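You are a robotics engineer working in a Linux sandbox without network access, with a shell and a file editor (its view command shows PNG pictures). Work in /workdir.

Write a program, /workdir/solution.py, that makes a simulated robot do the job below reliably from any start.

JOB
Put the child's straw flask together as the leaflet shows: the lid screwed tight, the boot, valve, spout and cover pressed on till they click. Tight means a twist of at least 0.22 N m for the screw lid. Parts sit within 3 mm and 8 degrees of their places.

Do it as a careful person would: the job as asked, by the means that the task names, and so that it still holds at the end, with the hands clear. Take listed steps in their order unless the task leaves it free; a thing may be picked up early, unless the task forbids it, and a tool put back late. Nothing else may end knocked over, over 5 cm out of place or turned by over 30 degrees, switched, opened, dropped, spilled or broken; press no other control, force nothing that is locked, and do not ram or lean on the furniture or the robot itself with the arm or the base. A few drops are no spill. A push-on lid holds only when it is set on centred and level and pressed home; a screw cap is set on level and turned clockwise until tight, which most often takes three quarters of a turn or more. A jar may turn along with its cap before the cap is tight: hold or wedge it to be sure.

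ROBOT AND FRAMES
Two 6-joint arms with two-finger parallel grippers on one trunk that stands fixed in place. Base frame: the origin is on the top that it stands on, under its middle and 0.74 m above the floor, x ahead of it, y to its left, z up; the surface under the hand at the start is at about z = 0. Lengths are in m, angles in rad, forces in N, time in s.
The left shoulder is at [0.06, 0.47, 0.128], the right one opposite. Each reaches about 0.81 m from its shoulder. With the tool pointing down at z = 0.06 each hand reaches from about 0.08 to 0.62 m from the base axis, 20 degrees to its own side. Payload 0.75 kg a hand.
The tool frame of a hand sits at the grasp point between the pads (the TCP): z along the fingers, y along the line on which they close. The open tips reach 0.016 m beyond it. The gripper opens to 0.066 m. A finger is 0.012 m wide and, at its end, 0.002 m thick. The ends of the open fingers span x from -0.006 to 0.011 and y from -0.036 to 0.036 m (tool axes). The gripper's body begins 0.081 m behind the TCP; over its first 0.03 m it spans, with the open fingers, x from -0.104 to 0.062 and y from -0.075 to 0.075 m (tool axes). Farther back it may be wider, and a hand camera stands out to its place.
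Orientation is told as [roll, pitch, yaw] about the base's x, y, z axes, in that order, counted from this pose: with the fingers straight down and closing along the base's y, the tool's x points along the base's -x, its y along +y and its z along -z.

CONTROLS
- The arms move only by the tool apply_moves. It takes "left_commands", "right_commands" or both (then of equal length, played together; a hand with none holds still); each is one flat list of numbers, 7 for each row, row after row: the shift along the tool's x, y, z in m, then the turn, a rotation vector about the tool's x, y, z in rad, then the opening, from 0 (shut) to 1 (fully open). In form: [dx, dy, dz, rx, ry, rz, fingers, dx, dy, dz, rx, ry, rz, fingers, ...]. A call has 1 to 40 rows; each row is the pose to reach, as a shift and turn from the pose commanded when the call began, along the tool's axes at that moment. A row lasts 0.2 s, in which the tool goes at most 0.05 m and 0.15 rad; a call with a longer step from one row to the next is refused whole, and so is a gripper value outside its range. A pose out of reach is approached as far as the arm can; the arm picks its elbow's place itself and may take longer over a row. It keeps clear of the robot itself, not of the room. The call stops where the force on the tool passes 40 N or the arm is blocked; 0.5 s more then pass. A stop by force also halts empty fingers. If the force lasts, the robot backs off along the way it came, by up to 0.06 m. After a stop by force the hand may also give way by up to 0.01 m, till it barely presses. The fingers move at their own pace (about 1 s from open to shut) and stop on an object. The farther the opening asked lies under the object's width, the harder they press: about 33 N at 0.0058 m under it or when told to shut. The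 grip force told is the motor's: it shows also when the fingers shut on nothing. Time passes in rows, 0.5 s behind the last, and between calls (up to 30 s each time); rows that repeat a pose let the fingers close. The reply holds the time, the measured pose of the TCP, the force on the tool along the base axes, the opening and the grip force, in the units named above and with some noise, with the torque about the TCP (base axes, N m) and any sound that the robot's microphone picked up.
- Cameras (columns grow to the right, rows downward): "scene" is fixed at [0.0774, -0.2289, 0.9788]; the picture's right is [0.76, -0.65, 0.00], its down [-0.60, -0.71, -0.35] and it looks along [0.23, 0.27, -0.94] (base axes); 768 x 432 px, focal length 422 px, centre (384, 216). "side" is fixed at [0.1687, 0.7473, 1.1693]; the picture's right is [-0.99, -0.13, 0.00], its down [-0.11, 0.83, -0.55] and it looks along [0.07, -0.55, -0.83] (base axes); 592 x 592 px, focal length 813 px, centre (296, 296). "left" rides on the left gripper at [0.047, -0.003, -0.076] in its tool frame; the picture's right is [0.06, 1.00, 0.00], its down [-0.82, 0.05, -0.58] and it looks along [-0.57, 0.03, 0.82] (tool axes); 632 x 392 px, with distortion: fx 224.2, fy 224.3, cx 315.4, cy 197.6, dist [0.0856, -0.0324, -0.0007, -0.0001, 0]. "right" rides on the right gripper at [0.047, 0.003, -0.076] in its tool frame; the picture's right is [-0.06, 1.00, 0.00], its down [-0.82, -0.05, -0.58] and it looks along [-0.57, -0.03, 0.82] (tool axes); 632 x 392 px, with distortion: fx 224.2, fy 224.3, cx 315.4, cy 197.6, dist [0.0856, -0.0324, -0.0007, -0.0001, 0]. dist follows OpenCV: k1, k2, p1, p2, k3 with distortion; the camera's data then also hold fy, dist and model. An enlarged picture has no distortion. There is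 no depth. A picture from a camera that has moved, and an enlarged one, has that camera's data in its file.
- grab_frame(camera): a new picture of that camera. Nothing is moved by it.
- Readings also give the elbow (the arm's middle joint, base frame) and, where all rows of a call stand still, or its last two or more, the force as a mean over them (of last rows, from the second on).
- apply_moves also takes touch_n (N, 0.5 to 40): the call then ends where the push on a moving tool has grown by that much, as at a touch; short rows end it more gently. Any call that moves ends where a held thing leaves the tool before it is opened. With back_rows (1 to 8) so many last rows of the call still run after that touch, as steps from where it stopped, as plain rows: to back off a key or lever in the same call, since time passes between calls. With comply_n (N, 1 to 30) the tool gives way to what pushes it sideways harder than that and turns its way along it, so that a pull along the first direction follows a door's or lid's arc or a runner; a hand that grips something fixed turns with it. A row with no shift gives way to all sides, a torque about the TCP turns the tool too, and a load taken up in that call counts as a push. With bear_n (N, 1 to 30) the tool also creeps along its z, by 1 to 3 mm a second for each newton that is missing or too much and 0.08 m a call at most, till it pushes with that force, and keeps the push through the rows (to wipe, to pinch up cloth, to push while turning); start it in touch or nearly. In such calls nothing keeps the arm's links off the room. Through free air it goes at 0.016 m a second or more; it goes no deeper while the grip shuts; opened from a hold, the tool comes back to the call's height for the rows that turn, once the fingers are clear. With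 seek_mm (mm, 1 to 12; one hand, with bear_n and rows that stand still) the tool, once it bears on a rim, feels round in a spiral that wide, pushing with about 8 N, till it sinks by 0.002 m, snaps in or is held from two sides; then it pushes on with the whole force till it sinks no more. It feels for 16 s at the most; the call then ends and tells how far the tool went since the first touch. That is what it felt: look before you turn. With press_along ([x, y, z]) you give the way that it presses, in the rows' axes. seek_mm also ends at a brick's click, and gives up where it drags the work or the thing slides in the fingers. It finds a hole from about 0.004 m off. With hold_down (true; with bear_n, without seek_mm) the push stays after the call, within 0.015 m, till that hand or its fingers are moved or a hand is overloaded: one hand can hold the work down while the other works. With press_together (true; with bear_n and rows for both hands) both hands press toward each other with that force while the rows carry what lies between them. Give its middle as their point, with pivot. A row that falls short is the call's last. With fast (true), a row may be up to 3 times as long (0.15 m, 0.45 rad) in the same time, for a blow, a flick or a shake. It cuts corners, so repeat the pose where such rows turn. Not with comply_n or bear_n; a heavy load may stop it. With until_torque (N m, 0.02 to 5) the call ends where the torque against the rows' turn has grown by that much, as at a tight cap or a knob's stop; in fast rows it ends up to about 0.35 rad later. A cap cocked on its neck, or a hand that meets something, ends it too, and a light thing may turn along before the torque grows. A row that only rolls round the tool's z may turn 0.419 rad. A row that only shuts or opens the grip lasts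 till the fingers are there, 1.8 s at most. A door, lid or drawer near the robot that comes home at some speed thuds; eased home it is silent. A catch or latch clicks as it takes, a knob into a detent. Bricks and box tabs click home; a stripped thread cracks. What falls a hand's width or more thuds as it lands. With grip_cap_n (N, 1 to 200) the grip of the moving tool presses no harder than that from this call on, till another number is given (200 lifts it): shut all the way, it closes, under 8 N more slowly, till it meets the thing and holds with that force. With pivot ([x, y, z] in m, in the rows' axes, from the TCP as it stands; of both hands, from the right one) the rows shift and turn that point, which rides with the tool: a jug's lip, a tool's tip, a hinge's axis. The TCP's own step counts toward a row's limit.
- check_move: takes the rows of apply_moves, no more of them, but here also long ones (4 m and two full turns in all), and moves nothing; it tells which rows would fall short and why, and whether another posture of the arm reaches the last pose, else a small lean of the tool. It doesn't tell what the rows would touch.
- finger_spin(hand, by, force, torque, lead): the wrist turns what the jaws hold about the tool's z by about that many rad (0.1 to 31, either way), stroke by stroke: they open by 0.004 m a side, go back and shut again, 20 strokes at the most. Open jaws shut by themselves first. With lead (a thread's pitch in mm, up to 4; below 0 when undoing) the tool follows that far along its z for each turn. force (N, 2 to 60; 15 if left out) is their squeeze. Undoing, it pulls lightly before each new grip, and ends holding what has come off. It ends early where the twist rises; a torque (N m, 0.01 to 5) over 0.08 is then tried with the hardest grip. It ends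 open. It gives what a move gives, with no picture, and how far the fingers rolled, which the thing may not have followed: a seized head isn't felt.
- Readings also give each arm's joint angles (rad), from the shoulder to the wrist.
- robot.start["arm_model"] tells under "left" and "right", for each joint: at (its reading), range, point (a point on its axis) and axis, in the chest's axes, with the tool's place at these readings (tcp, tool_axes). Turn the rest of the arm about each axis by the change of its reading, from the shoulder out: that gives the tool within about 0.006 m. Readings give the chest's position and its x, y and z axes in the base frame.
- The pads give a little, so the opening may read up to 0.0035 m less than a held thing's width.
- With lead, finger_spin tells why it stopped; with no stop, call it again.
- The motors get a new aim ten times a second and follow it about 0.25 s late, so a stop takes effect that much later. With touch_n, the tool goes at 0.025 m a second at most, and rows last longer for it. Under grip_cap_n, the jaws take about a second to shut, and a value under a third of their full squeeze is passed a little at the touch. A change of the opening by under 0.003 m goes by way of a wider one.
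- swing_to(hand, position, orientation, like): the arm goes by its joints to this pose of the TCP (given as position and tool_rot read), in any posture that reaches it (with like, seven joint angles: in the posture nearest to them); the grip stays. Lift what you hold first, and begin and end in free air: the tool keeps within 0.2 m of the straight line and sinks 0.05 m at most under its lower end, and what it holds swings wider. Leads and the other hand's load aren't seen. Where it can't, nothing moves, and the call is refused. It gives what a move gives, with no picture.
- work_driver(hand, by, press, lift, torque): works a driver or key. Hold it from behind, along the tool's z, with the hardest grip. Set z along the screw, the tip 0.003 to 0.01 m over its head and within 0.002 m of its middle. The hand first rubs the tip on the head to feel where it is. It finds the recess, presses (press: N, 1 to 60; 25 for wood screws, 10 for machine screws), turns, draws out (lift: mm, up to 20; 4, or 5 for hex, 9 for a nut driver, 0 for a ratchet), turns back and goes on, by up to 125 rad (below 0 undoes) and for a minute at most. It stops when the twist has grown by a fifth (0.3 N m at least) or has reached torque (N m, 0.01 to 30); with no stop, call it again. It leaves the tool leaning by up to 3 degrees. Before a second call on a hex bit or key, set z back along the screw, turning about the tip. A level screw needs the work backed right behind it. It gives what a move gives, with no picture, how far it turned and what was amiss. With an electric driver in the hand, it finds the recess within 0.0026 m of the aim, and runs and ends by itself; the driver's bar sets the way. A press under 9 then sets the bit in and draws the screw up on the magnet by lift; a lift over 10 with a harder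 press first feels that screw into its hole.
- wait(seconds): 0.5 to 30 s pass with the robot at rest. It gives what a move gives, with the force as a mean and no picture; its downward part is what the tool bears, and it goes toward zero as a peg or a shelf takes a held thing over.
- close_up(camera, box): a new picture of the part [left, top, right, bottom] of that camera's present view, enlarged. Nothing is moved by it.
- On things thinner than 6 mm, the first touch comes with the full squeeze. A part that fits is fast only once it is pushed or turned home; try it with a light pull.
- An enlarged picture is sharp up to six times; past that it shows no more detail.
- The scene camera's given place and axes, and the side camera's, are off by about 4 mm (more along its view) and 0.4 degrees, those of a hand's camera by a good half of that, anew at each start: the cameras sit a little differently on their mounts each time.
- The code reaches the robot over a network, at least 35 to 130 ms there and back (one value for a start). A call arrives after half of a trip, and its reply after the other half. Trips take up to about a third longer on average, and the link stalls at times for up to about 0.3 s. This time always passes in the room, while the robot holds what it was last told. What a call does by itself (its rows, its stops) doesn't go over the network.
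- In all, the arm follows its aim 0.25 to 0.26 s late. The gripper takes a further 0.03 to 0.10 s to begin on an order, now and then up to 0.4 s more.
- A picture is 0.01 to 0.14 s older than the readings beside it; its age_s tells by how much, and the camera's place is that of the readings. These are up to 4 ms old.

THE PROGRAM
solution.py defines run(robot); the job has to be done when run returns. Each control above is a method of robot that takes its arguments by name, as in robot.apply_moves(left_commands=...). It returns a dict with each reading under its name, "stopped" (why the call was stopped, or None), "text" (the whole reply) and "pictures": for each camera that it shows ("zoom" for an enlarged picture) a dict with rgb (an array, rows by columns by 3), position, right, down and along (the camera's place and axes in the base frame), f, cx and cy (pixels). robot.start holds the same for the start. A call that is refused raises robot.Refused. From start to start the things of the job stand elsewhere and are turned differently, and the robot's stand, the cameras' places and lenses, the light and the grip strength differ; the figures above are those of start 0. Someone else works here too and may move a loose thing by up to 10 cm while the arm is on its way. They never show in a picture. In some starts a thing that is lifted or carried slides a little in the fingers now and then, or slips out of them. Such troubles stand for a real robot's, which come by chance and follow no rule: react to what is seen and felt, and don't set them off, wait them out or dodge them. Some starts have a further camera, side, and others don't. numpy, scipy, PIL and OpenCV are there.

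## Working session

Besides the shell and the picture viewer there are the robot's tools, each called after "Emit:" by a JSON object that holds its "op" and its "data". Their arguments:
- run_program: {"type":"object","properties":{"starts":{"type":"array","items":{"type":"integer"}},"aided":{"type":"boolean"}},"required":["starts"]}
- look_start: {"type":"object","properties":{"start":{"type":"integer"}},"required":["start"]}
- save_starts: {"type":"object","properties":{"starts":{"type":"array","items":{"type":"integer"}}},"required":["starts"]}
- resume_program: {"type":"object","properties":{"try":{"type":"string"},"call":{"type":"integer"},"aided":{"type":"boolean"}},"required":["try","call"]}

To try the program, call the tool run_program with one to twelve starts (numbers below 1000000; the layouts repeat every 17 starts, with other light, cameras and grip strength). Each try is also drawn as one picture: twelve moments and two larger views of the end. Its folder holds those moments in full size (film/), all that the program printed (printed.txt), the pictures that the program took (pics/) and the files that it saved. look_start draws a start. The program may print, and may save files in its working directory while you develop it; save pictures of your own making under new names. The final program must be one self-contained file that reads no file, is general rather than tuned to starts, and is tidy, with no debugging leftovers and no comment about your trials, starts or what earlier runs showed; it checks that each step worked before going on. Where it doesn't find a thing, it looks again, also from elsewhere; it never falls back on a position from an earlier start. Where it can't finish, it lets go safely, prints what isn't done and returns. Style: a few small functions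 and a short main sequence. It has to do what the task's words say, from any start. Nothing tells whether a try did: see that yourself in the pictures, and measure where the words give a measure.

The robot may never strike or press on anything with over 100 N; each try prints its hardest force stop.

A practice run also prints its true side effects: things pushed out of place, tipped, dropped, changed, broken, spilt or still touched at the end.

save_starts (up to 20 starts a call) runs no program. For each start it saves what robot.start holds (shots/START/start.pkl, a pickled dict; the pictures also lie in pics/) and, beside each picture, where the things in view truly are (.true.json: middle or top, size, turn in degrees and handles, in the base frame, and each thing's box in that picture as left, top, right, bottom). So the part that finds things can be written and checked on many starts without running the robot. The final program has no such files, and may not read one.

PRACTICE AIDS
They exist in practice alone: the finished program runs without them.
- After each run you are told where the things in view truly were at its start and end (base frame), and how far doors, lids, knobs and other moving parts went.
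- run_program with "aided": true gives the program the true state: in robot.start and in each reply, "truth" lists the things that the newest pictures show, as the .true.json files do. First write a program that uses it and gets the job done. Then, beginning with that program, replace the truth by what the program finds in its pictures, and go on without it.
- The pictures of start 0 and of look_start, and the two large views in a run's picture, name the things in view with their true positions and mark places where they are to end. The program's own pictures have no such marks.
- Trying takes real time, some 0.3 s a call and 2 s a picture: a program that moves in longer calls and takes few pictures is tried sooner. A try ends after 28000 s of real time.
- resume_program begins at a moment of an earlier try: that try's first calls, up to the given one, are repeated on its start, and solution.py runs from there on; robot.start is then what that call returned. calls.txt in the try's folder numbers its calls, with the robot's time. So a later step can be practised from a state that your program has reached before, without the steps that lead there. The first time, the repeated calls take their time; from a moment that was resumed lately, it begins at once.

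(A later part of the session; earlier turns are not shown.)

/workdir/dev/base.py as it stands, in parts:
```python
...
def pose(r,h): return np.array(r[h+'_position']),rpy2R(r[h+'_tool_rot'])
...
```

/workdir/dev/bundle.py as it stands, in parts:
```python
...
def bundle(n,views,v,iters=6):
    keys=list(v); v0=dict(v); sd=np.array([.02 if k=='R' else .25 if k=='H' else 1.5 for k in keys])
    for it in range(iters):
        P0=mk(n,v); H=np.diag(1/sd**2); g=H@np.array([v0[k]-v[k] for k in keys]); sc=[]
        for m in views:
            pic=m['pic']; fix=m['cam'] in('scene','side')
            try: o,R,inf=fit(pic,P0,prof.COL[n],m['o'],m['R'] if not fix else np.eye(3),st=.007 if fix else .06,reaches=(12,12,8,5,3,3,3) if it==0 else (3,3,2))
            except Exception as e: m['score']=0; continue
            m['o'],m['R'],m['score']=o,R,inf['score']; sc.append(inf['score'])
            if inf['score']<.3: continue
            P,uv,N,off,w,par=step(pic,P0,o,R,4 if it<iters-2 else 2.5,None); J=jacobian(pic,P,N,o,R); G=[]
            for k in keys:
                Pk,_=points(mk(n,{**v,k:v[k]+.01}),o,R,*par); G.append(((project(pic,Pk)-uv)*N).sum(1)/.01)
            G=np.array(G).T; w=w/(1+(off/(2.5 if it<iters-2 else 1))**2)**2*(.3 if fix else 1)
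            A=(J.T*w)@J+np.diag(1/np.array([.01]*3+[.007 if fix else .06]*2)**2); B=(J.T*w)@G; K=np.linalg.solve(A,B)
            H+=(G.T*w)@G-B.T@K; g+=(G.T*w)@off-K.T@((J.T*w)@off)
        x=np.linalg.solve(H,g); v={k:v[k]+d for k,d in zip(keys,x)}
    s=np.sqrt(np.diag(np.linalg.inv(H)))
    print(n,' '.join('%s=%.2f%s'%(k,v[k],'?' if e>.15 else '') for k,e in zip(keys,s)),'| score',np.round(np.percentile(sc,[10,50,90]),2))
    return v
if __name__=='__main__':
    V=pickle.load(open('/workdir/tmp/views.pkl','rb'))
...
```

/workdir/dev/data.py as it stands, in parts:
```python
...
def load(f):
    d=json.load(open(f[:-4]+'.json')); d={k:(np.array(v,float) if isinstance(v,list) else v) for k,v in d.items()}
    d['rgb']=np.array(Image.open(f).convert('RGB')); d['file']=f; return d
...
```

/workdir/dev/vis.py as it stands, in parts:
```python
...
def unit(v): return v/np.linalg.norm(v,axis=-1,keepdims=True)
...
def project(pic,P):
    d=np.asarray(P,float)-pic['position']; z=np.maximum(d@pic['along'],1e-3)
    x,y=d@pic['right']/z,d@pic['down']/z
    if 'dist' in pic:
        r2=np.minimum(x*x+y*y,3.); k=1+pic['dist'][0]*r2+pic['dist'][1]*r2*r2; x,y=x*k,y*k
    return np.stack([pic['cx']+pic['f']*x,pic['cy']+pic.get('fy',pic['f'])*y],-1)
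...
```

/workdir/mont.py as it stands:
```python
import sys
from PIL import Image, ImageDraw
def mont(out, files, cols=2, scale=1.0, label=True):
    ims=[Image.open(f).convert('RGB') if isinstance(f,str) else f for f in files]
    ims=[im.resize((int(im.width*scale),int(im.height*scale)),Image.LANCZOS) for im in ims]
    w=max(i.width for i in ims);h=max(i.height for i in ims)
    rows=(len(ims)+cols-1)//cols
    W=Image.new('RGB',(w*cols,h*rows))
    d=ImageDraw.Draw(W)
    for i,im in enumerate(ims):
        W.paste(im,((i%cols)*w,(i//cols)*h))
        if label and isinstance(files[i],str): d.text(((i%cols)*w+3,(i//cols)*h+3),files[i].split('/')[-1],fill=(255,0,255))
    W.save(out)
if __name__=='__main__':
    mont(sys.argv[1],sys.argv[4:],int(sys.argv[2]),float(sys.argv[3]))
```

```bash
cd /workdir; rm -f tmp/a.png; python3 -c "
import pickle,sys
from mont import mont
from PIL import Image
V,out=pickle.load(open('tmp/bundle.pkl','rb'))
mont('tmp/a.png',[Image.fromarray(V[i]['pic']['rgb']) for i in (35,90,151,248)],2,1.0)
"
```

```text
(no output)
```

View /workdir/tmp/a.png

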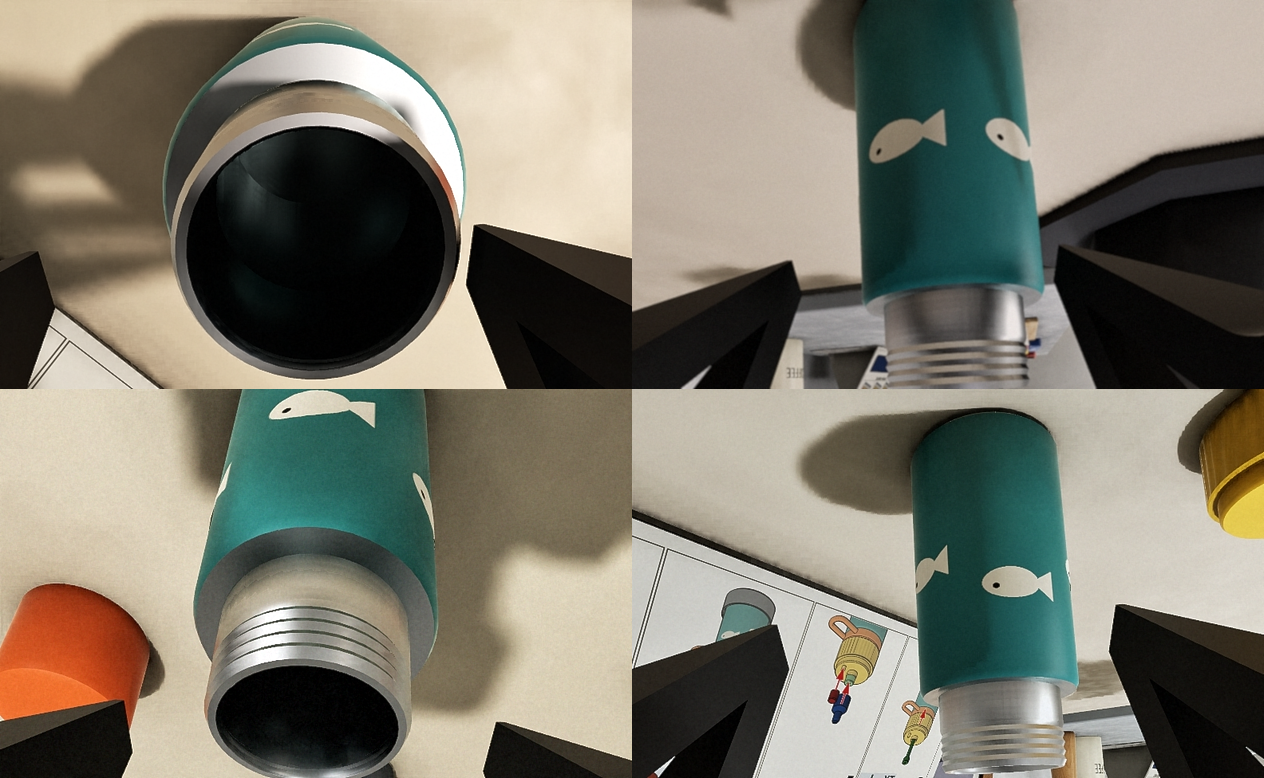

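```bash
cd /workdir; rm -f tmp/a.png; python3 -c "
import pickle,sys
import numpy as np
from mont import mont
from PIL import Image
V,out=pickle.load(open('tmp/bundle.pkl','rb'))
F=[m for m in V if m['n']=='fingers']
for m in F: print(m['start'],m['cam'],m['reading'][m['cam']+'_opening'],end='; ')
print({k:v for k,v in F[0]['full'].items() if k!='rgb'})
mont('tmp/a.png',[Image.fromarray(m['full']['rgb']) for m in F[:4]],2,1.0)
"
```

```text
12 left 0.066; 12 left 0.0401; 12 left 0.017; 12 left 0.0; 12 right 0.066; 12 right 0.0401; 12 right 0.017; 12 right 0.0; 14 left 0.066; 14 left 0.0401; 14 left 0.017; 14 left 0.0; 14 right 0.066; 14 right 0.0401; 14 right 0.017; 14 right 0.0; 9 left 0.0659; 9 left 0.04; 9 left 0.0159; 9 left 0.0; 9 right 0.0659; 9 right 0.04; 9 right 0.0159; 9 right 0.0; {'position': array([0.1762, 0.2416, 0.2762]), 'right': array([0.8566, 0.516 , 0.0016]), 'down': array([ 0.4231, -0.7041,  0.5703]), 'along': array([ 0.2954, -0.4878, -0.8214]), 'f': 224.2, 'cx': 315.4, 'cy': 197.6, 'fy': 224.3, 'dist': array([ 0.0856, -0.0324, -0.0007, -0.0001,  0.    ]), 'model': 'radial', 'age_s': 0.044}
```

View /workdir/tmp/a.png

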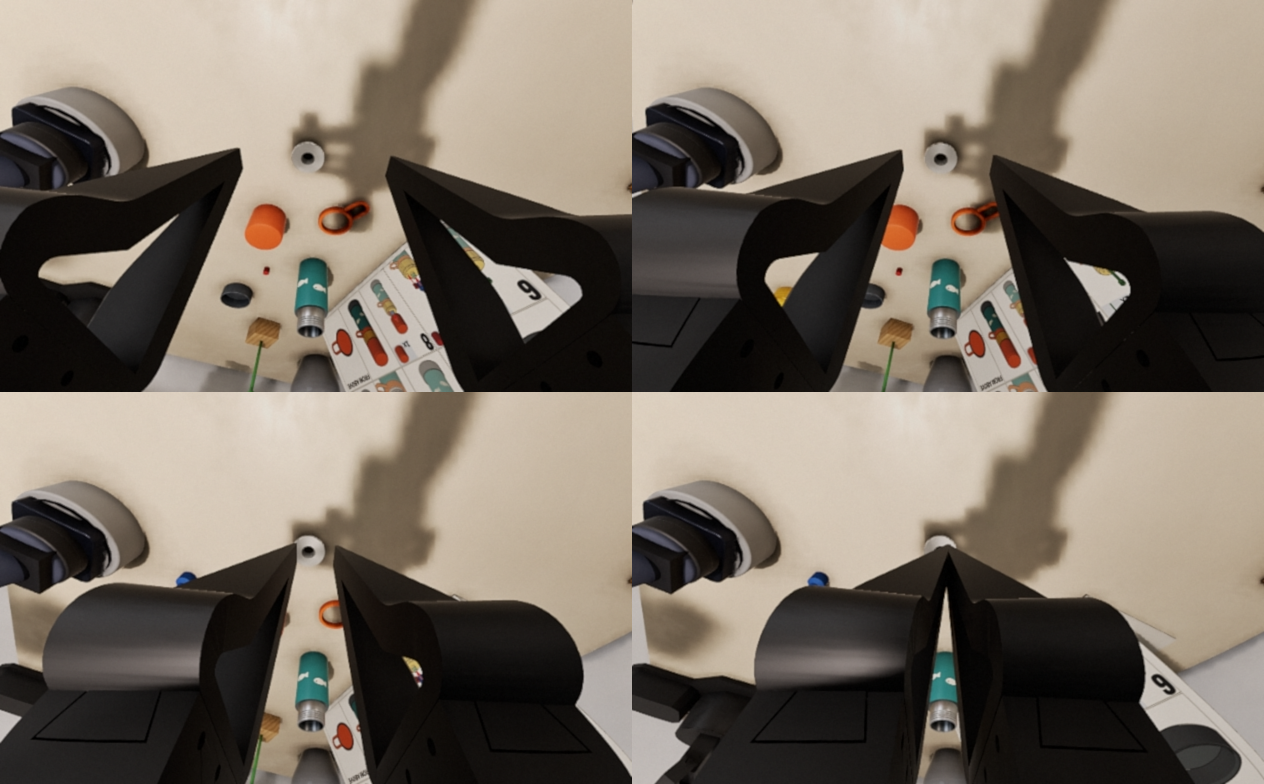

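```bash
cd /workdir; cat > tmp/fing.py <<'E'
import pickle,sys; sys.path[:0]=['/workdir/dev','/workdir']
import numpy as np,cv2
from base import *; from vis import *
from mont import mont
from PIL import Image
np.set_printoptions(precision=2,suppress=True,linewidth=200)
V,out=pickle.load(open('tmp/bundle.pkl','rb'))
F=[m for m in V if m['n']=='fingers']
pickle.dump(F,open('tmp/fingers.pkl','wb'))
mont('tmp/a.png',[Image.fromarray(m['pic']['rgb']) for m in F[:4]],2,1.0)
for m in F[::4]:
    p,R=pose(m['reading'],m['cam']); c=m['pic']
    print(m['cam'],(c['position']-p)@R*1e3,c['right']@R,c['down']@R,c['along']@R,c['f'],c['cx'],c['cy'])
E
rm -f tmp/a.png; python3 tmp/fing.py
```

```text
left [ 47.81  -3.08 -76.26] [ 0.06  1.   -0.  ] [-0.82  0.05 -0.57] [-0.57  0.04  0.82] 785.8 317.2 268.9
right [ 46.94   2.51 -75.47] [-0.06  1.    0.  ] [-0.82 -0.05 -0.58] [-0.57 -0.04  0.82] 785.8 317.2 268.9
left [ 47.04  -1.91 -76.18] [ 0.06  1.   -0.  ] [-0.82  0.05 -0.58] [-0.57  0.04  0.82] 785.8 317.2 268.9
right [ 47.37   2.79 -75.42] [-0.06  1.    0.  ] [-0.82 -0.05 -0.58] [-0.58 -0.04  0.82] 785.8 317.2 268.9
left [ 47.19  -2.   -76.57] [ 0.06  1.   -0.  ] [-0.82  0.05 -0.57] [-0.57  0.04  0.82] 785.8 317.2 268.9
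right [ 47.44   2.74 -75.48] [-0.06  1.   -0.  ] [-0.82 -0.05 -0.58] [-0.57 -0.03  0.82] 785.8 317.2 268.9
```

View /workdir/tmp/a.png

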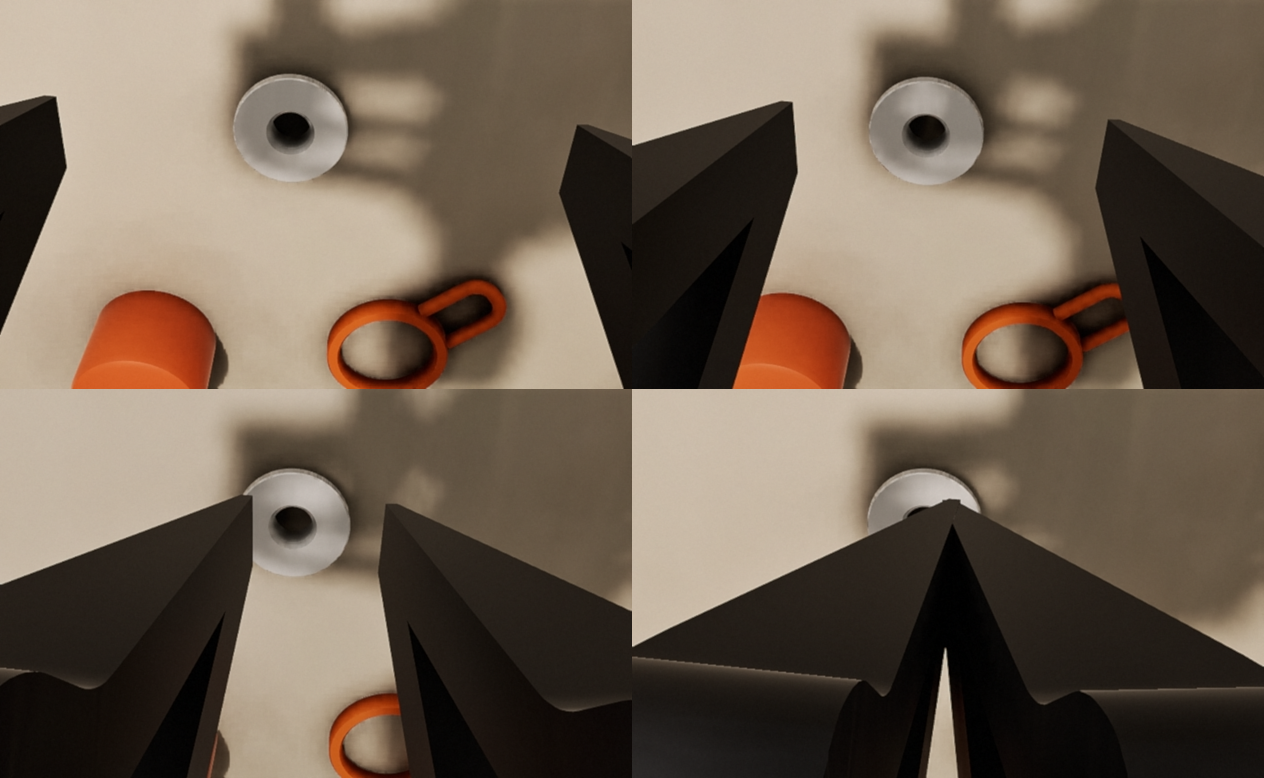

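```bash
cd /workdir; cat > tmp/fing2.py <<'E'
import pickle,sys; sys.path[:0]=['/workdir/dev','/workdir']
import numpy as np,cv2
from base import *; from vis import *
from scipy.optimize import least_squares
np.set_printoptions(precision=2,suppress=True,linewidth=200)
F=pickle.load(open('tmp/fingers.pkl','rb'))
def local(m,key='pic'):
    p,R=pose(m['reading'],m['cam']); c=dict(m[key]); c['position']=(c['position']-p)@R
    for k in('right','down','along'): c[k]=c[k]@R
    return c
obs={(0,-1):[(55.5,97.5),(66.5,168.5),(0,333),(0,107)],(0,1):[(578,125.5),(560,193),(623,388),(632,145)],
(1,-1):[(160.5,102.5),(165.5,173),(99,388),(0,146)],(1,1):[(477,120.5),(464,188),(513,388),(632,177)],
(2,-1):[(252.5,105.5),(252.5,177),(212,388),(0,194)],(2,1):[(386,114.5),(379,183),(411,388),(632,219)]}
def res(x,show=False):
    A,B,C,D,E=x[0:3],x[3:6],np.r_[x[6:8],-30],np.r_[x[8:10],-30],x[0:3]+[0,x[11],0]; r=[]
    for (i,s),pts in obs.items():
        c=local(F[i]); o=F[i]['reading']['left_opening']/2*1e3
        f=lambda P:project(c,np.array([P[0],s*(P[1]+o)+x[10],P[2]])/1e3)
        a,b,cc,d,e=map(f,(A,B,C,D,E)); r+=[*(a-pts[0]),*(b-pts[1]),np.cross(np.r_[unit(cc-b),0],np.r_[pts[2]-b,0])[2],np.cross(np.r_[unit(d-e),0],np.r_[pts[3]-e,0])[2]]
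    return np.r_[r,(x[11]-2)*10]
s=least_squares(res,[11,0,16,-6,0,16,-10,3,12,20,0,2]); print(s.x); print(s.fun)
E
python3 tmp/fing2.py
```

```text
[  6.97   0.09  16.94  -2.67  -0.03  16.49 -17.7    3.94  17.89  19.49   0.14   1.9 ]
[ 3.52 -0.91  1.84 -1.7   0.89 -1.54  0.99  0.19  1.11 -0.17  3.45  5.75 -0.07  2.83 -0.81  1.8   1.97  0.97  0.25  2.62  0.19  2.68 -2.25 -1.29 -0.83  0.98 -1.05 -1.65 -4.55 -1.1   0.27 -0.47 -1.28
 -0.95 -2.96 -0.93 -0.98]
```

```bash
cd /workdir; cat > dev/v2.py <<'E'
import numpy as np, cv2
from scipy.spatial.transform import Rotation as Rot
Z=np.array([0,0,1.])
def unit(v): return v/np.linalg.norm(v,axis=-1,keepdims=True)
def turn(v): return Rot.from_rotvec(v).as_matrix()
def ramp(x,a,b): return np.clip((x-a)/(b-a),0,1)
def project(pic,P):
    d=np.asarray(P,float)-pic['position']; z=np.maximum(d@pic['along'],1e-3)
    x,y=d@pic['right']/z,d@pic['down']/z
    if 'dist' in pic:
        r2=np.minimum(x*x+y*y,3.); k=1+pic['dist'][0]*r2+pic['dist'][1]*r2*r2; x,y=x*k,y*k
    return np.stack([pic['cx']+pic['f']*x,pic['cy']+pic.get('fy',pic['f'])*y],-1)
HUES=dict(orange=(15,13,.4),yellow=(43,14,.62),red=(-2,14,.5),green=(118,32,.3),teal=(175,28,.22),blue=(218,20,.5))
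def colour(pic,kind):
    if kind not in pic:
        im=cv2.GaussianBlur(pic['rgb'].astype(np.float32),(0,0),.8); R,G,B=np.moveaxis(im,2,0); V=im.max(2); C=V-im.min(2); q=(B+3)/(R+3)
        if kind in HUES:
            h,w,s=HUES[kind]; hue=np.degrees(np.arctan2(1.732*(G-B),2*R-G-B))
            m=ramp(abs((hue-h+180)%360-180),w+6,w-2)*ramp(C/(V+12),s-.1,s+.1)*ramp(C,12,25)
        elif kind=='dark': m=ramp(V,115,75)*ramp(q,.82,.98)
        elif kind=='black': m=ramp(V,65,35)
        elif kind=='white': t=np.median(q[V>90]); m=ramp(q,t+.02,t+.1)*ramp(V,70,110)
        else: m=im
        pic[kind]=m
    return pic[kind]
class Shape:
    def __init__(s,*items):
        pts,s.tints=[],[]
        for it in items:
            if isinstance(it,str): tint=it
            else: s.tints+=[tint]*bool(pts); pts.append(it)
        s.rz=np.array(pts,float)/1e3; s.tint=s.tints[0]; s.tints=np.array(s.tints+['']); s.d=np.diff(s.rz,axis=0); s.radius,s.height=s.rz.max(0)
    def hit(s,o,R,eye,D):
        p,d=(eye-o)@R,D@R; r0,z0=s.rz[:-1].T; dr,dz=s.d.T; dz=np.where(abs(dz)<1e-5,1e-5,dz)
        s0,s1=(p[2]-z0)/dz,d[:,2:]/dz; a0,a1=r0+dr*s0,dr*s1
        A=(d[:,:2]**2).sum(1)[:,None]-a1*a1+1e-18; B=(d[:,:2]@p[:2])[:,None]-a0*a1; C=p[:2]@p[:2]-a0*a0
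        disc=B*B-A*C; t=(-B+np.sqrt(abs(disc))*np.array([1,-1])[:,None,None])/A
        t=np.where((disc>0)&(t>0)&(abs(s0+s1*t-.5)<=.5),t,9.).min(0)
        return t.min(1),np.where(t.min(1)<9,t.argmin(1),-1)
    def contours(s,o,R,eye,step):
        e=(eye-o)@R; rho,az=np.hypot(*e[:2]),np.arctan2(e[1],e[0]); rows=[]
        for i,((r,z),(dr,dz)) in enumerate(zip(s.rz,s.d)):
            n=int(np.clip(2*np.pi*r/step,16,160))*(r>0)
            rows+=[(i,0,az+k*2*np.pi/n) for k in range(n)]
            c=(r+dr/dz*(e[2]-z))/rho if dz>1e-4 else 2; n=int(np.hypot(dr,dz)/step)*(abs(c)<1)
            rows+=[(i,(k+.5)/n,az+g*np.arccos(c)) for k in range(n) for g in(1,-1)]
        return np.array(rows)
    def points(s,o,R,rows):
        i,f,c,n=rows[:,0].astype(int),rows[:,1:2],np.cos(rows[:,2]),np.sin(rows[:,2])
        def lift(rz): return np.column_stack([rz[:,0]*c,rz[:,0]*n,rz[:,1]])
        return lift(s.rz[i]+s.d[i]*f)@R.T+o,unit(np.where(f>0,lift(s.d[i]),np.column_stack([-n,c,0*n])))@R.T
    def edges(s,o,R,pic,veil=None,spacing=8):
        eye=pic['position']; px=np.linalg.norm(o+R[:,2]*s.height/2-eye)/pic['f']
        rows=s.contours(o,R,eye,spacing*px); P,T=s.points(o,R,rows); side=unit(np.cross(T,P-eye)); L=np.linalg.norm(P-eye,axis=1)
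        (ta,a),(tb,b),(_,fa),(_,fb)=(s.hit(o,R,eye,unit(P+side*g-eye)) for g in(4e-5,-4e-5,5*px,-5*px))
        n=unit(s.d); jump=abs(ta-tb)>.003
        ok=(np.maximum(ta,tb)>L-6e-4)&(jump|((n[a]*n[b]).sum(1)<.85)|(s.tints[a]!=s.tints[b]))&((a>=0)|(b>=0))
        uv=project(pic,P); N=unit(project(pic,P+T*1e-4)-uv)[:,::-1]*[1,-1]; N*=np.sign(((project(pic,P+side*1e-4)-uv)*N).sum(1))[:,None]
        border=(s.tints[a]!=s.tints[b])&(s.tints[fa]==s.tints[a])&(s.tints[fb]==s.tints[b])
        H,W=pic['rgb'].shape[:2]; ok&=(uv>3).all(1)&(uv<[W-4,H-4]).all(1)
        if veil is not None: ok&=~veil(P)
        return dict(P=P[ok],uv=uv[ok],N=N[ok],plus=s.tints[a][ok],minus=s.tints[b][ok],border=border[ok],rows=rows[ok])
def scan(img,uv,N,t):
    g=(uv[:,None]+N[:,None]*t[:,None]-.5).astype(np.float32)
    return cv2.remap(img,g[...,0],g[...,1],cv2.INTER_LINEAR,borderMode=cv2.BORDER_REPLICATE)
def peak(resp,t,reach):
    k=np.argmax((resp*np.exp(-.5*(t/reach)**2))[:,1:-1],1)+1; i=np.arange(len(k))
    for _ in range(2): k=np.clip(k+np.argmax([resp[i,k-1],resp[i,k],resp[i,k+1]],0)-1,1,len(t)-2)
    a,b,c=resp[i,k-1],resp[i,k],resp[i,k+1]
    return t[k]+np.clip(.5*(a-c)/np.minimum(a-2*b+c,-1e-9),-1,1)*(t[1]-t[0]),b*((b>=a)&(b>=c))
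def offsets(pic,e,reach):
    t=np.arange(-reach*1.5-1,reach*1.5+1.01,.5 if reach<5 else 1)
    if reach>3:
        m=sum(scan(colour(pic,k),e['uv'],e['N'],t)*(1.*(e['plus']==k)-(e['minus']==k))[:,None] for k in set(e['plus'])|set(e['minus']) if k and k!='steel')+0*e['uv'][:,:1]*t
        off,s=peak(cv2.GaussianBlur(np.gradient(m,axis=1),(0,1),1.5),t,reach); return off,ramp(s,.04,.12)*e['border']
    m=scan(colour(pic,'soft'),e['uv'],e['N'],t); off,s=peak(np.linalg.norm(np.gradient(m,t,axis=1),axis=2),t,reach)
    return off,ramp(s/np.sqrt(m.mean((1,2))+10),.2,1.)*np.where(e['border'],1,.4)
def jacobian(pic,P,N,c,R):
    uv=project(pic,P); g=np.column_stack([((project(pic,P+e*1e-5)-uv)*N).sum(1)/1e-5 for e in np.eye(3)])
    return np.column_stack([g,np.cross(P-c,g)@R[:,:2]])
def fit(pic,S,o,R,sp=.01,st=.06,veil=None,reaches=(30,30,20,12,8,5,5,3,3,2,2)):
    h=S.height/2; c=o+R[:,2]*h; c0,a0=c.copy(),R[:,2].copy(); W=np.diag(1/np.array([sp]*3+[st]*2)**2)
    for reach in reaches:
        e=S.edges(c-R[:,2]*h,R,pic,veil)
        if len(e['P'])<8: return o,R,dict(score=0,cov=np.linalg.inv(W))
        off,w=offsets(pic,e,reach)
        J=jacobian(pic,e['P'],e['N'],c,R); dev=np.r_[c0-c,np.cross(R[:,2],a0)@R[:,:2]]; x=np.zeros(5); sig=reach*.5+.5
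        for k in (1,.6,.4,.3):
            ww=w/(1+((off-J@x)/(reach*k))**2)**2; H=(J.T*ww)@J/sig**2+W; x=np.linalg.solve(H,(J.T*ww)@off/sig**2+W@dev)
        c=c+x[:3]; R=turn(R[:,:2]@x[3:])@R
    res=off-J@x; good=(abs(res)<1)*(w>.1); b=e['border']
    return c-R[:,2]*h,R,dict(score=good[b].mean() if b.any() else 0,all=good.mean(),cov=np.linalg.inv(H),res=res,w=ww,e=e)
def centre_on(pic,S,o,R):
    m=colour(pic,S.tint); F=np.linspace(0,6.3,40); rz=S.rz[:1+np.argmax(S.tints!=S.tint)]; P=np.concatenate([np.column_stack([r*np.cos(F),r*np.sin(F),F*0+z]) for r,z in rz])@R.T+o
    uv=project(pic,P); lo=uv.min(0)-12; sh=(uv.max(0)+12-lo).astype(int); tp=np.zeros(sh[::-1],np.float32)
    for i in range(len(rz)-1): cv2.fillConvexPoly(tp,cv2.convexHull((uv[i*40:i*40+80]-lo).astype(np.int32)),1)
    tp=tp-.5*(1-tp)*cv2.dilate(tp,np.ones((21,21))); pad=400; big=cv2.copyMakeBorder(m,pad,pad,pad,pad,cv2.BORDER_CONSTANT)
    s=cv2.matchTemplate(big,tp,cv2.TM_CCORR); yy,xx=np.mgrid[:s.shape[0],:s.shape[1]]; dx,dy=xx-pad-lo[0],yy-pad-lo[1]
    k=np.argmax(s*np.exp(-(dx*dx+dy*dy)/2/(pic['f']*.25)**2)); z=(o-pic['position'])@pic['along']
    return o+(dx.flat[k]*pic['right']+dy.flat[k]*pic['down'])*z/pic['f']
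FINGER=np.array([(7,0,16.7),(7,2,16.7),(-2.7,0,16.7),(-2.7,2,16.7),(-27.4,6.5,-60),(25,6.5,-60),(25,31,-60),(-27.4,31,-60)])/1e3
def finger_veil(pic,p,R,opening,margin=.002):
    img=np.zeros(pic['rgb'].shape[:2],np.uint8); m=int(margin/.1*pic['f'])
    for g in(1,-1):
        hull=cv2.convexHull(project(pic,((FINGER+[0,opening/2,0])*[1,g,1])@R.T+p).astype(np.int32)); cv2.fillConvexPoly(img,hull,1); cv2.polylines(img,[hull],True,1,2*m+1)
    def veil(P):
        u,v=np.clip(project(pic,P),0,np.array(img.shape[::-1])-1).astype(int).T; return img[v,u]>0
    return veil
def draw(pic,S,o,R,img=None,up=1,col=None,veil=None):
    img=cv2.resize(pic['rgb'],None,fx=up,fy=up,interpolation=cv2.INTER_CUBIC) if img is None else img
    e=S.edges(o,R,pic,veil,5)
    for p,ou in zip(e['uv']*up-.5,e['border']): cv2.circle(img,(int(p[0]*8),int(p[1]*8)),7,col or((255,0,255) if ou else (0,255,255)),-1,cv2.LINE_AA,3)
    return img
E
cat > dev/bundle2.py <<'E'
import sys,time,pickle; sys.path[:0]=['/workdir/dev','/workdir']
from v2 import *; from base import pose
np.set_printoptions(precision=2,suppress=True,linewidth=200)
SPEC=dict(
boot=("'dark',(0,0),(31,0),(31,H-.7),(30.3,H),(c,H),(d,e),(d,f),(0,f)",dict(c=29.4,d=27.8,e=18,f=4,H=22)),
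flask=("'teal',(0,0),(a,0),(27.5,b),(27.5,c),(d,e),'steel',(f,e),(f,g),(h,g+.8),(h,i),(f,i+.8),(f,H),(k,H),'black',(k,5),(0,5)",dict(a=26.5,b=1.5,c=88,d=26.5,e=90,f=20.3,g=104,h=21.2,i=114,k=18.2,H=116)),
ring=("'orange',(a,0),(27.5,0),(27.5,H-.7),(26.8,H),(f,H),(g,H-1),(g,i),(a,0)",dict(a=22.3,f=22.7,g=21.75,i=1,H=10)),
seal=("'white',(h,0),(a,0),(b,c),(b,d),(21,d),(21,e),(f,H),(g,H),(h,i),(h,0)",dict(a=16.3,b=17.45,c=2.5,d=7.6,e=11.2,f=20.3,g=8.8,h=7.2,i=9,H=12)),
lid=("'yellow',(0,0),(R,0),(R,e-.7),(R-.7,e),(f,e),(f,g),(h,i),(j,i),(j,H-.6),(j-.6,H),(m,H),(n,o),(n,20),(0,20)",dict(R=28,e=25,f=24.6,g=30.1,h=23.6,i=31.9,j=7.2,m=5.3,n=4.1,o=36,H=38)),
straw=("'green',(0,0),(c,0),(a,2),(a,b),(R,b),(R,H-1.2),(d,H),(e,H),(e,100),(0,100)",dict(a=3.5,b=121.4,c=2.5,d=6.3,e=2.37,H=130,R=7)),
spout=("'blue',(0,0),(R,0),(R,a),(b,c),(d,e),(f,H),(g,H),(g,20),(0,20)",dict(R=10.5,a=16,b=5.5,c=21,d=5,e=31,f=4,g=2,H=33)),
valve=("'red',(0,0),(R,0),(R,a),(b,H),(0,H)",dict(a=11,b=5,H=12,R=6)),
cover=("'orange',(0,0),(R,0),(R,a),(b,H),(0,H)",dict(a=41,b=26.8,H=45.4,R=28)))
def mk(n,v): return eval('Shape('+SPEC[n][0]+')',dict(Shape=Shape),v)
def veil(m):
    if m['cam'] in('scene','side'): return None
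    return finger_veil(m['pic'],*pose(m['reading'],m['cam']),m['reading'][m['cam']+'_opening'],.003)
def clean(pic):
    for k in list(HUES)+['soft','dark','black','white']: pic.pop(k,0)
def bundle(n,views,v,iters=6):
    keys=list(v); v0=dict(v); sd=np.array([.02 if k=='R' else .25 if k=='H' else 1.5 for k in keys])
    for it in range(iters):
        S=mk(n,v); H=np.diag(1/sd**2); g=H@np.array([v0[k]-v[k] for k in keys]); sc=[]
        for m in views:
            pic=m['pic']; fix=m['cam'] in('scene','side'); ve=veil(m)
            o,R,inf=fit(pic,S,m['o'],m['R'] if not fix else np.eye(3),st=.007 if fix else .06,veil=ve,reaches=(30,20,12,12,8,5,5,3,3,3) if it==0 else (5,3,3,2))
            m['o'],m['R'],m['score'],m['cov']=o,R,inf['score'],inf['cov']; sc.append(inf['score'])
            if inf['score']<.4: continue
            e=S.edges(o,R,pic,ve); off,w=offsets(pic,e,3 if it<iters-2 else 2.5); J=jacobian(pic,e['P'],e['N'],o,R); G=[]
            for k in keys:
                Pk,_=mk(n,{**v,k:v[k]+.01}).points(o,R,e['rows']); G.append(((project(pic,Pk)-e['uv'])*e['N']).sum(1)/.01)
            G=np.array(G).T; w=w/(1+(off/(2.5 if it<iters-2 else 1))**2)**2*(.3 if fix else 1)
            A=(J.T*w)@J+np.diag(1/np.array([.01]*3+[.007 if fix else .06]*2)**2); B=(J.T*w)@G; K=np.linalg.solve(A,B)
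            H+=(G.T*w)@G-B.T@K; g+=(G.T*w)@off-K.T@((J.T*w)@off)
        x=np.linalg.solve(H,g); v={k:v[k]+d*(1.5 if it<iters-2 else 1) for k,d in zip(keys,x)}
    s=np.sqrt(np.diag(np.linalg.inv(H)))
    print(n,' '.join('%s=%.2f%s'%(k,v[k],'?' if e>.15 else '') for k,e in zip(keys,s)),'| score',np.round(np.percentile(sc,[10,50,90]),2))
    return v
if __name__=='__main__':
    V,_=pickle.load(open('tmp/bundle.pkl','rb')); V=[m for m in V if m['n']!='fingers']; out={}
    for n in SPEC:
        views=[m for m in V if m['n']==n]
        for m in views:
            m.pop('full',0)
            if n in('flask','seal') or m['cam'] in('scene','side'): m['R']=np.eye(3); m['o']=centre_on(m['pic'],mk(n,SPEC[n][1]),m['o0'],np.eye(3))
        out[n]=bundle(n,views,dict(SPEC[n][1]),10)
        for m in views: clean(m['pic'])
    pickle.dump((V,out),open('tmp/bundle2.pkl','wb'))
E
time python3 dev/bundle2.py
```

```text
boot c=29.22 d=27.86 e=17.16? f=3.20 H=21.22 | score [0.7  0.88 0.96]
flask a=27.19? b=0.46? c=87.77? d=26.50 e=90.09? f=20.12 g=104.23? h=21.16 i=114.05? k=18.48 H=116.12? | score [0.68 0.9  0.95]
ring a=22.13 f=22.78 g=21.81 i=1.14 H=9.94 | score [0.71 0.82 0.89]
seal a=16.25 b=16.97? c=1.51? d=7.71 e=11.00 f=20.98 g=8.82 h=7.28 i=9.20 H=11.09 | score [0.31 0.91 0.97]
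lid R=28.01 e=23.84 f=24.65 g=29.13 h=23.63 i=30.81 j=7.22 m=5.35 n=3.55 o=33.31? H=36.84 | score [0.68 0.88 0.97]
straw a=3.66 b=121.12? c=2.63? d=6.19 e=2.40 H=129.83? R=7.01 | score [0.44 0.73 0.88]
spout R=10.50 a=15.93 b=5.52 c=21.00 d=5.01 e=30.95 f=4.01 g=1.94 H=33.01 | score [0.96 1.   1.  ]
valve a=10.97 b=4.99 H=12.00 R=6.00 | score [0.95 0.98 1.  ]
cover a=41.24 b=26.78 H=45.14 R=28.00 | score [0.89 0.95 0.99]
real	1m2.902s
user	1m1.819s
sys	0m0.669s
```

```bash
cd /workdir; python3 - <<'E'
import re
s=open('dev/bundle2.py').read()
a=s.index('SPEC=dict(');b=s.index('def mk(')
s=s[:a]+'''SPEC=dict(
boot=("'dark',(0,0),(30,0),(31,b),(31,H-a),(31-a,H),(c,H),(d,e),(d,f),(0,f)",dict(a=.6,b=1,c=29.3,d=27.86,e=18,f=4,H=22)),
flask=("'teal',(0,0),(26,0),(27.5,b),(27.5,c),(d,e),'steel',(f,e),(f,g),(h,g+.8),(h,i),(f,i+.8),(f,H),(k,H),'black',(k,5),(0,5)",dict(b=1.5,c=88,d=26.5,e=90,f=20.1,g=104.2,h=21.2,i=114,k=18.5,H=116)),
ring=("'orange',(a,0),(27.5,0),(27.5,H-.7),(26.8,H),(f,H),(g,H-1),(g,i),(a,0)",dict(a=22.3,f=22.7,g=21.75,i=1,H=10)),
seal=("'white',(h,0),(a,0),(b,c),(b,d),(21,d),(21,H),(g,H),(h,i),(h,0)",dict(a=15.5,b=17,c=2.4,d=8.6,g=8.8,h=7.2,i=10,H=12)),
lid=("'yellow',(0,0),(27,0),(R,b),(R,e-a),(R-a,e),(f,e),(f,g),(h,i),(j,i),(j,H-c),(j-c,H),(m,H),(n,o),(n,20),(0,20)",dict(R=28,a=.7,b=1,c=.5,e=25,f=24.65,g=30.2,h=23.6,i=32,j=7.2,m=5.35,n=3.9,o=35,H=38)),
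straw=("'green',(0,0),(c,0),(a,2),(a,b),(R,b),(R,H-f),(d,H),(e,H),(e,100),(0,100)",dict(a=3.6,b=121.2,c=2.5,d=6.2,e=2.4,f=1.2,H=130,R=7)),
spout=("'blue',(0,0),(R,0),(R,a),(b,c),(d,e),(f,H),(g,H),(g,20),(0,20)",dict(R=10.5,a=16,b=5.5,c=21,d=5,e=31,f=4,g=2,H=33)),
valve=("'red',(0,0),(R,0),(R,a),(b,H),(0,H)",dict(a=11,b=5,H=12,R=6)),
cover=("'orange',(0,0),(27,0),(R,c),(R,a),(b,H),(0,H)",dict(a=42,b=26.8,c=.85,H=46,R=28)))
'''+s[b:]
s=s.replace(".25 if k=='H'",".02 if k=='H'")
open('dev/bundle2.py','w').write(s)
E
python3 dev/bundle2.py
cat > tmp/ov.py <<'E'
import sys; sys.path[:0]=['/workdir/dev','/workdir']
from bundle2 import *; from mont import mont; from PIL import Image
V,out=pickle.load(open('tmp/bundle2.pkl','rb')); ims=[]
for spec in sys.argv[1:]:
    n,k=spec.split(':'); vs=sorted([m for m in V if m['n']==n and m['cam'] in('left','right')],key=lambda m:m['score']); m=vs[int(k)]; print(n,m['score'],m['pitch'],m['start'])
    ims.append(Image.fromarray(draw(m['pic'],mk(n,out[n]),m['o'],m['R'],veil=veil(m))))
mont('tmp/a.png',ims,2,1.)
E
rm -f tmp/a.png; python3 tmp/ov.py seal:0 seal:1 straw:0 straw:5 flask:0 flask:12
```

```text
boot a=0.04 b=1.54 c=29.45 d=27.91 e=18.76 f=4.38 H=22.00 | score [0.7  0.91 0.98]
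flask b=0.29? c=87.67 d=26.50 e=89.97 f=20.13 g=104.12 h=21.17 i=113.95 k=18.48 H=116.00 | score [0.54 0.91 0.96]
ring a=22.15 f=22.79 g=21.81 i=1.16 H=9.96 | score [0.69 0.83 0.89]
seal a=14.95 b=16.14 c=0.68 d=8.52 g=8.82 h=7.28 i=10.08 H=12.00 | score [0.31 0.86 0.92]
lid R=28.04 a=-0.02 b=0.85 c=0.61 e=24.24 f=24.66 g=30.69 h=23.72 i=31.90 j=7.23 m=5.35 n=3.79 o=35.23? H=37.98 | score [0.62 0.82 0.94]
straw a=3.67 b=121.38 c=2.68? d=6.19 e=2.40 f=1.01 H=130.00 R=7.01 | score [0.42 0.74 0.89]
spout R=10.50 a=15.93 b=5.52 c=20.99 d=5.01 e=30.94 f=4.01 g=1.94 H=33.00 | score [0.95 1.   1.  ]
valve a=10.97 b=5.00 H=12.00 R=6.00 | score [0.95 0.98 1.  ]
cover a=42.08 b=26.80 c=0.79 H=45.99 R=28.02 | score [0.91 0.95 0.99]
seal 0.2831858407079646 0.85 10
seal 0.296875 0.45 10
straw 0.19170984455958548 0 12
straw 0.6617647058823529 0 9
flask 0.1657754010695187 0 12
flask 0.8701923076923077 0 3
```

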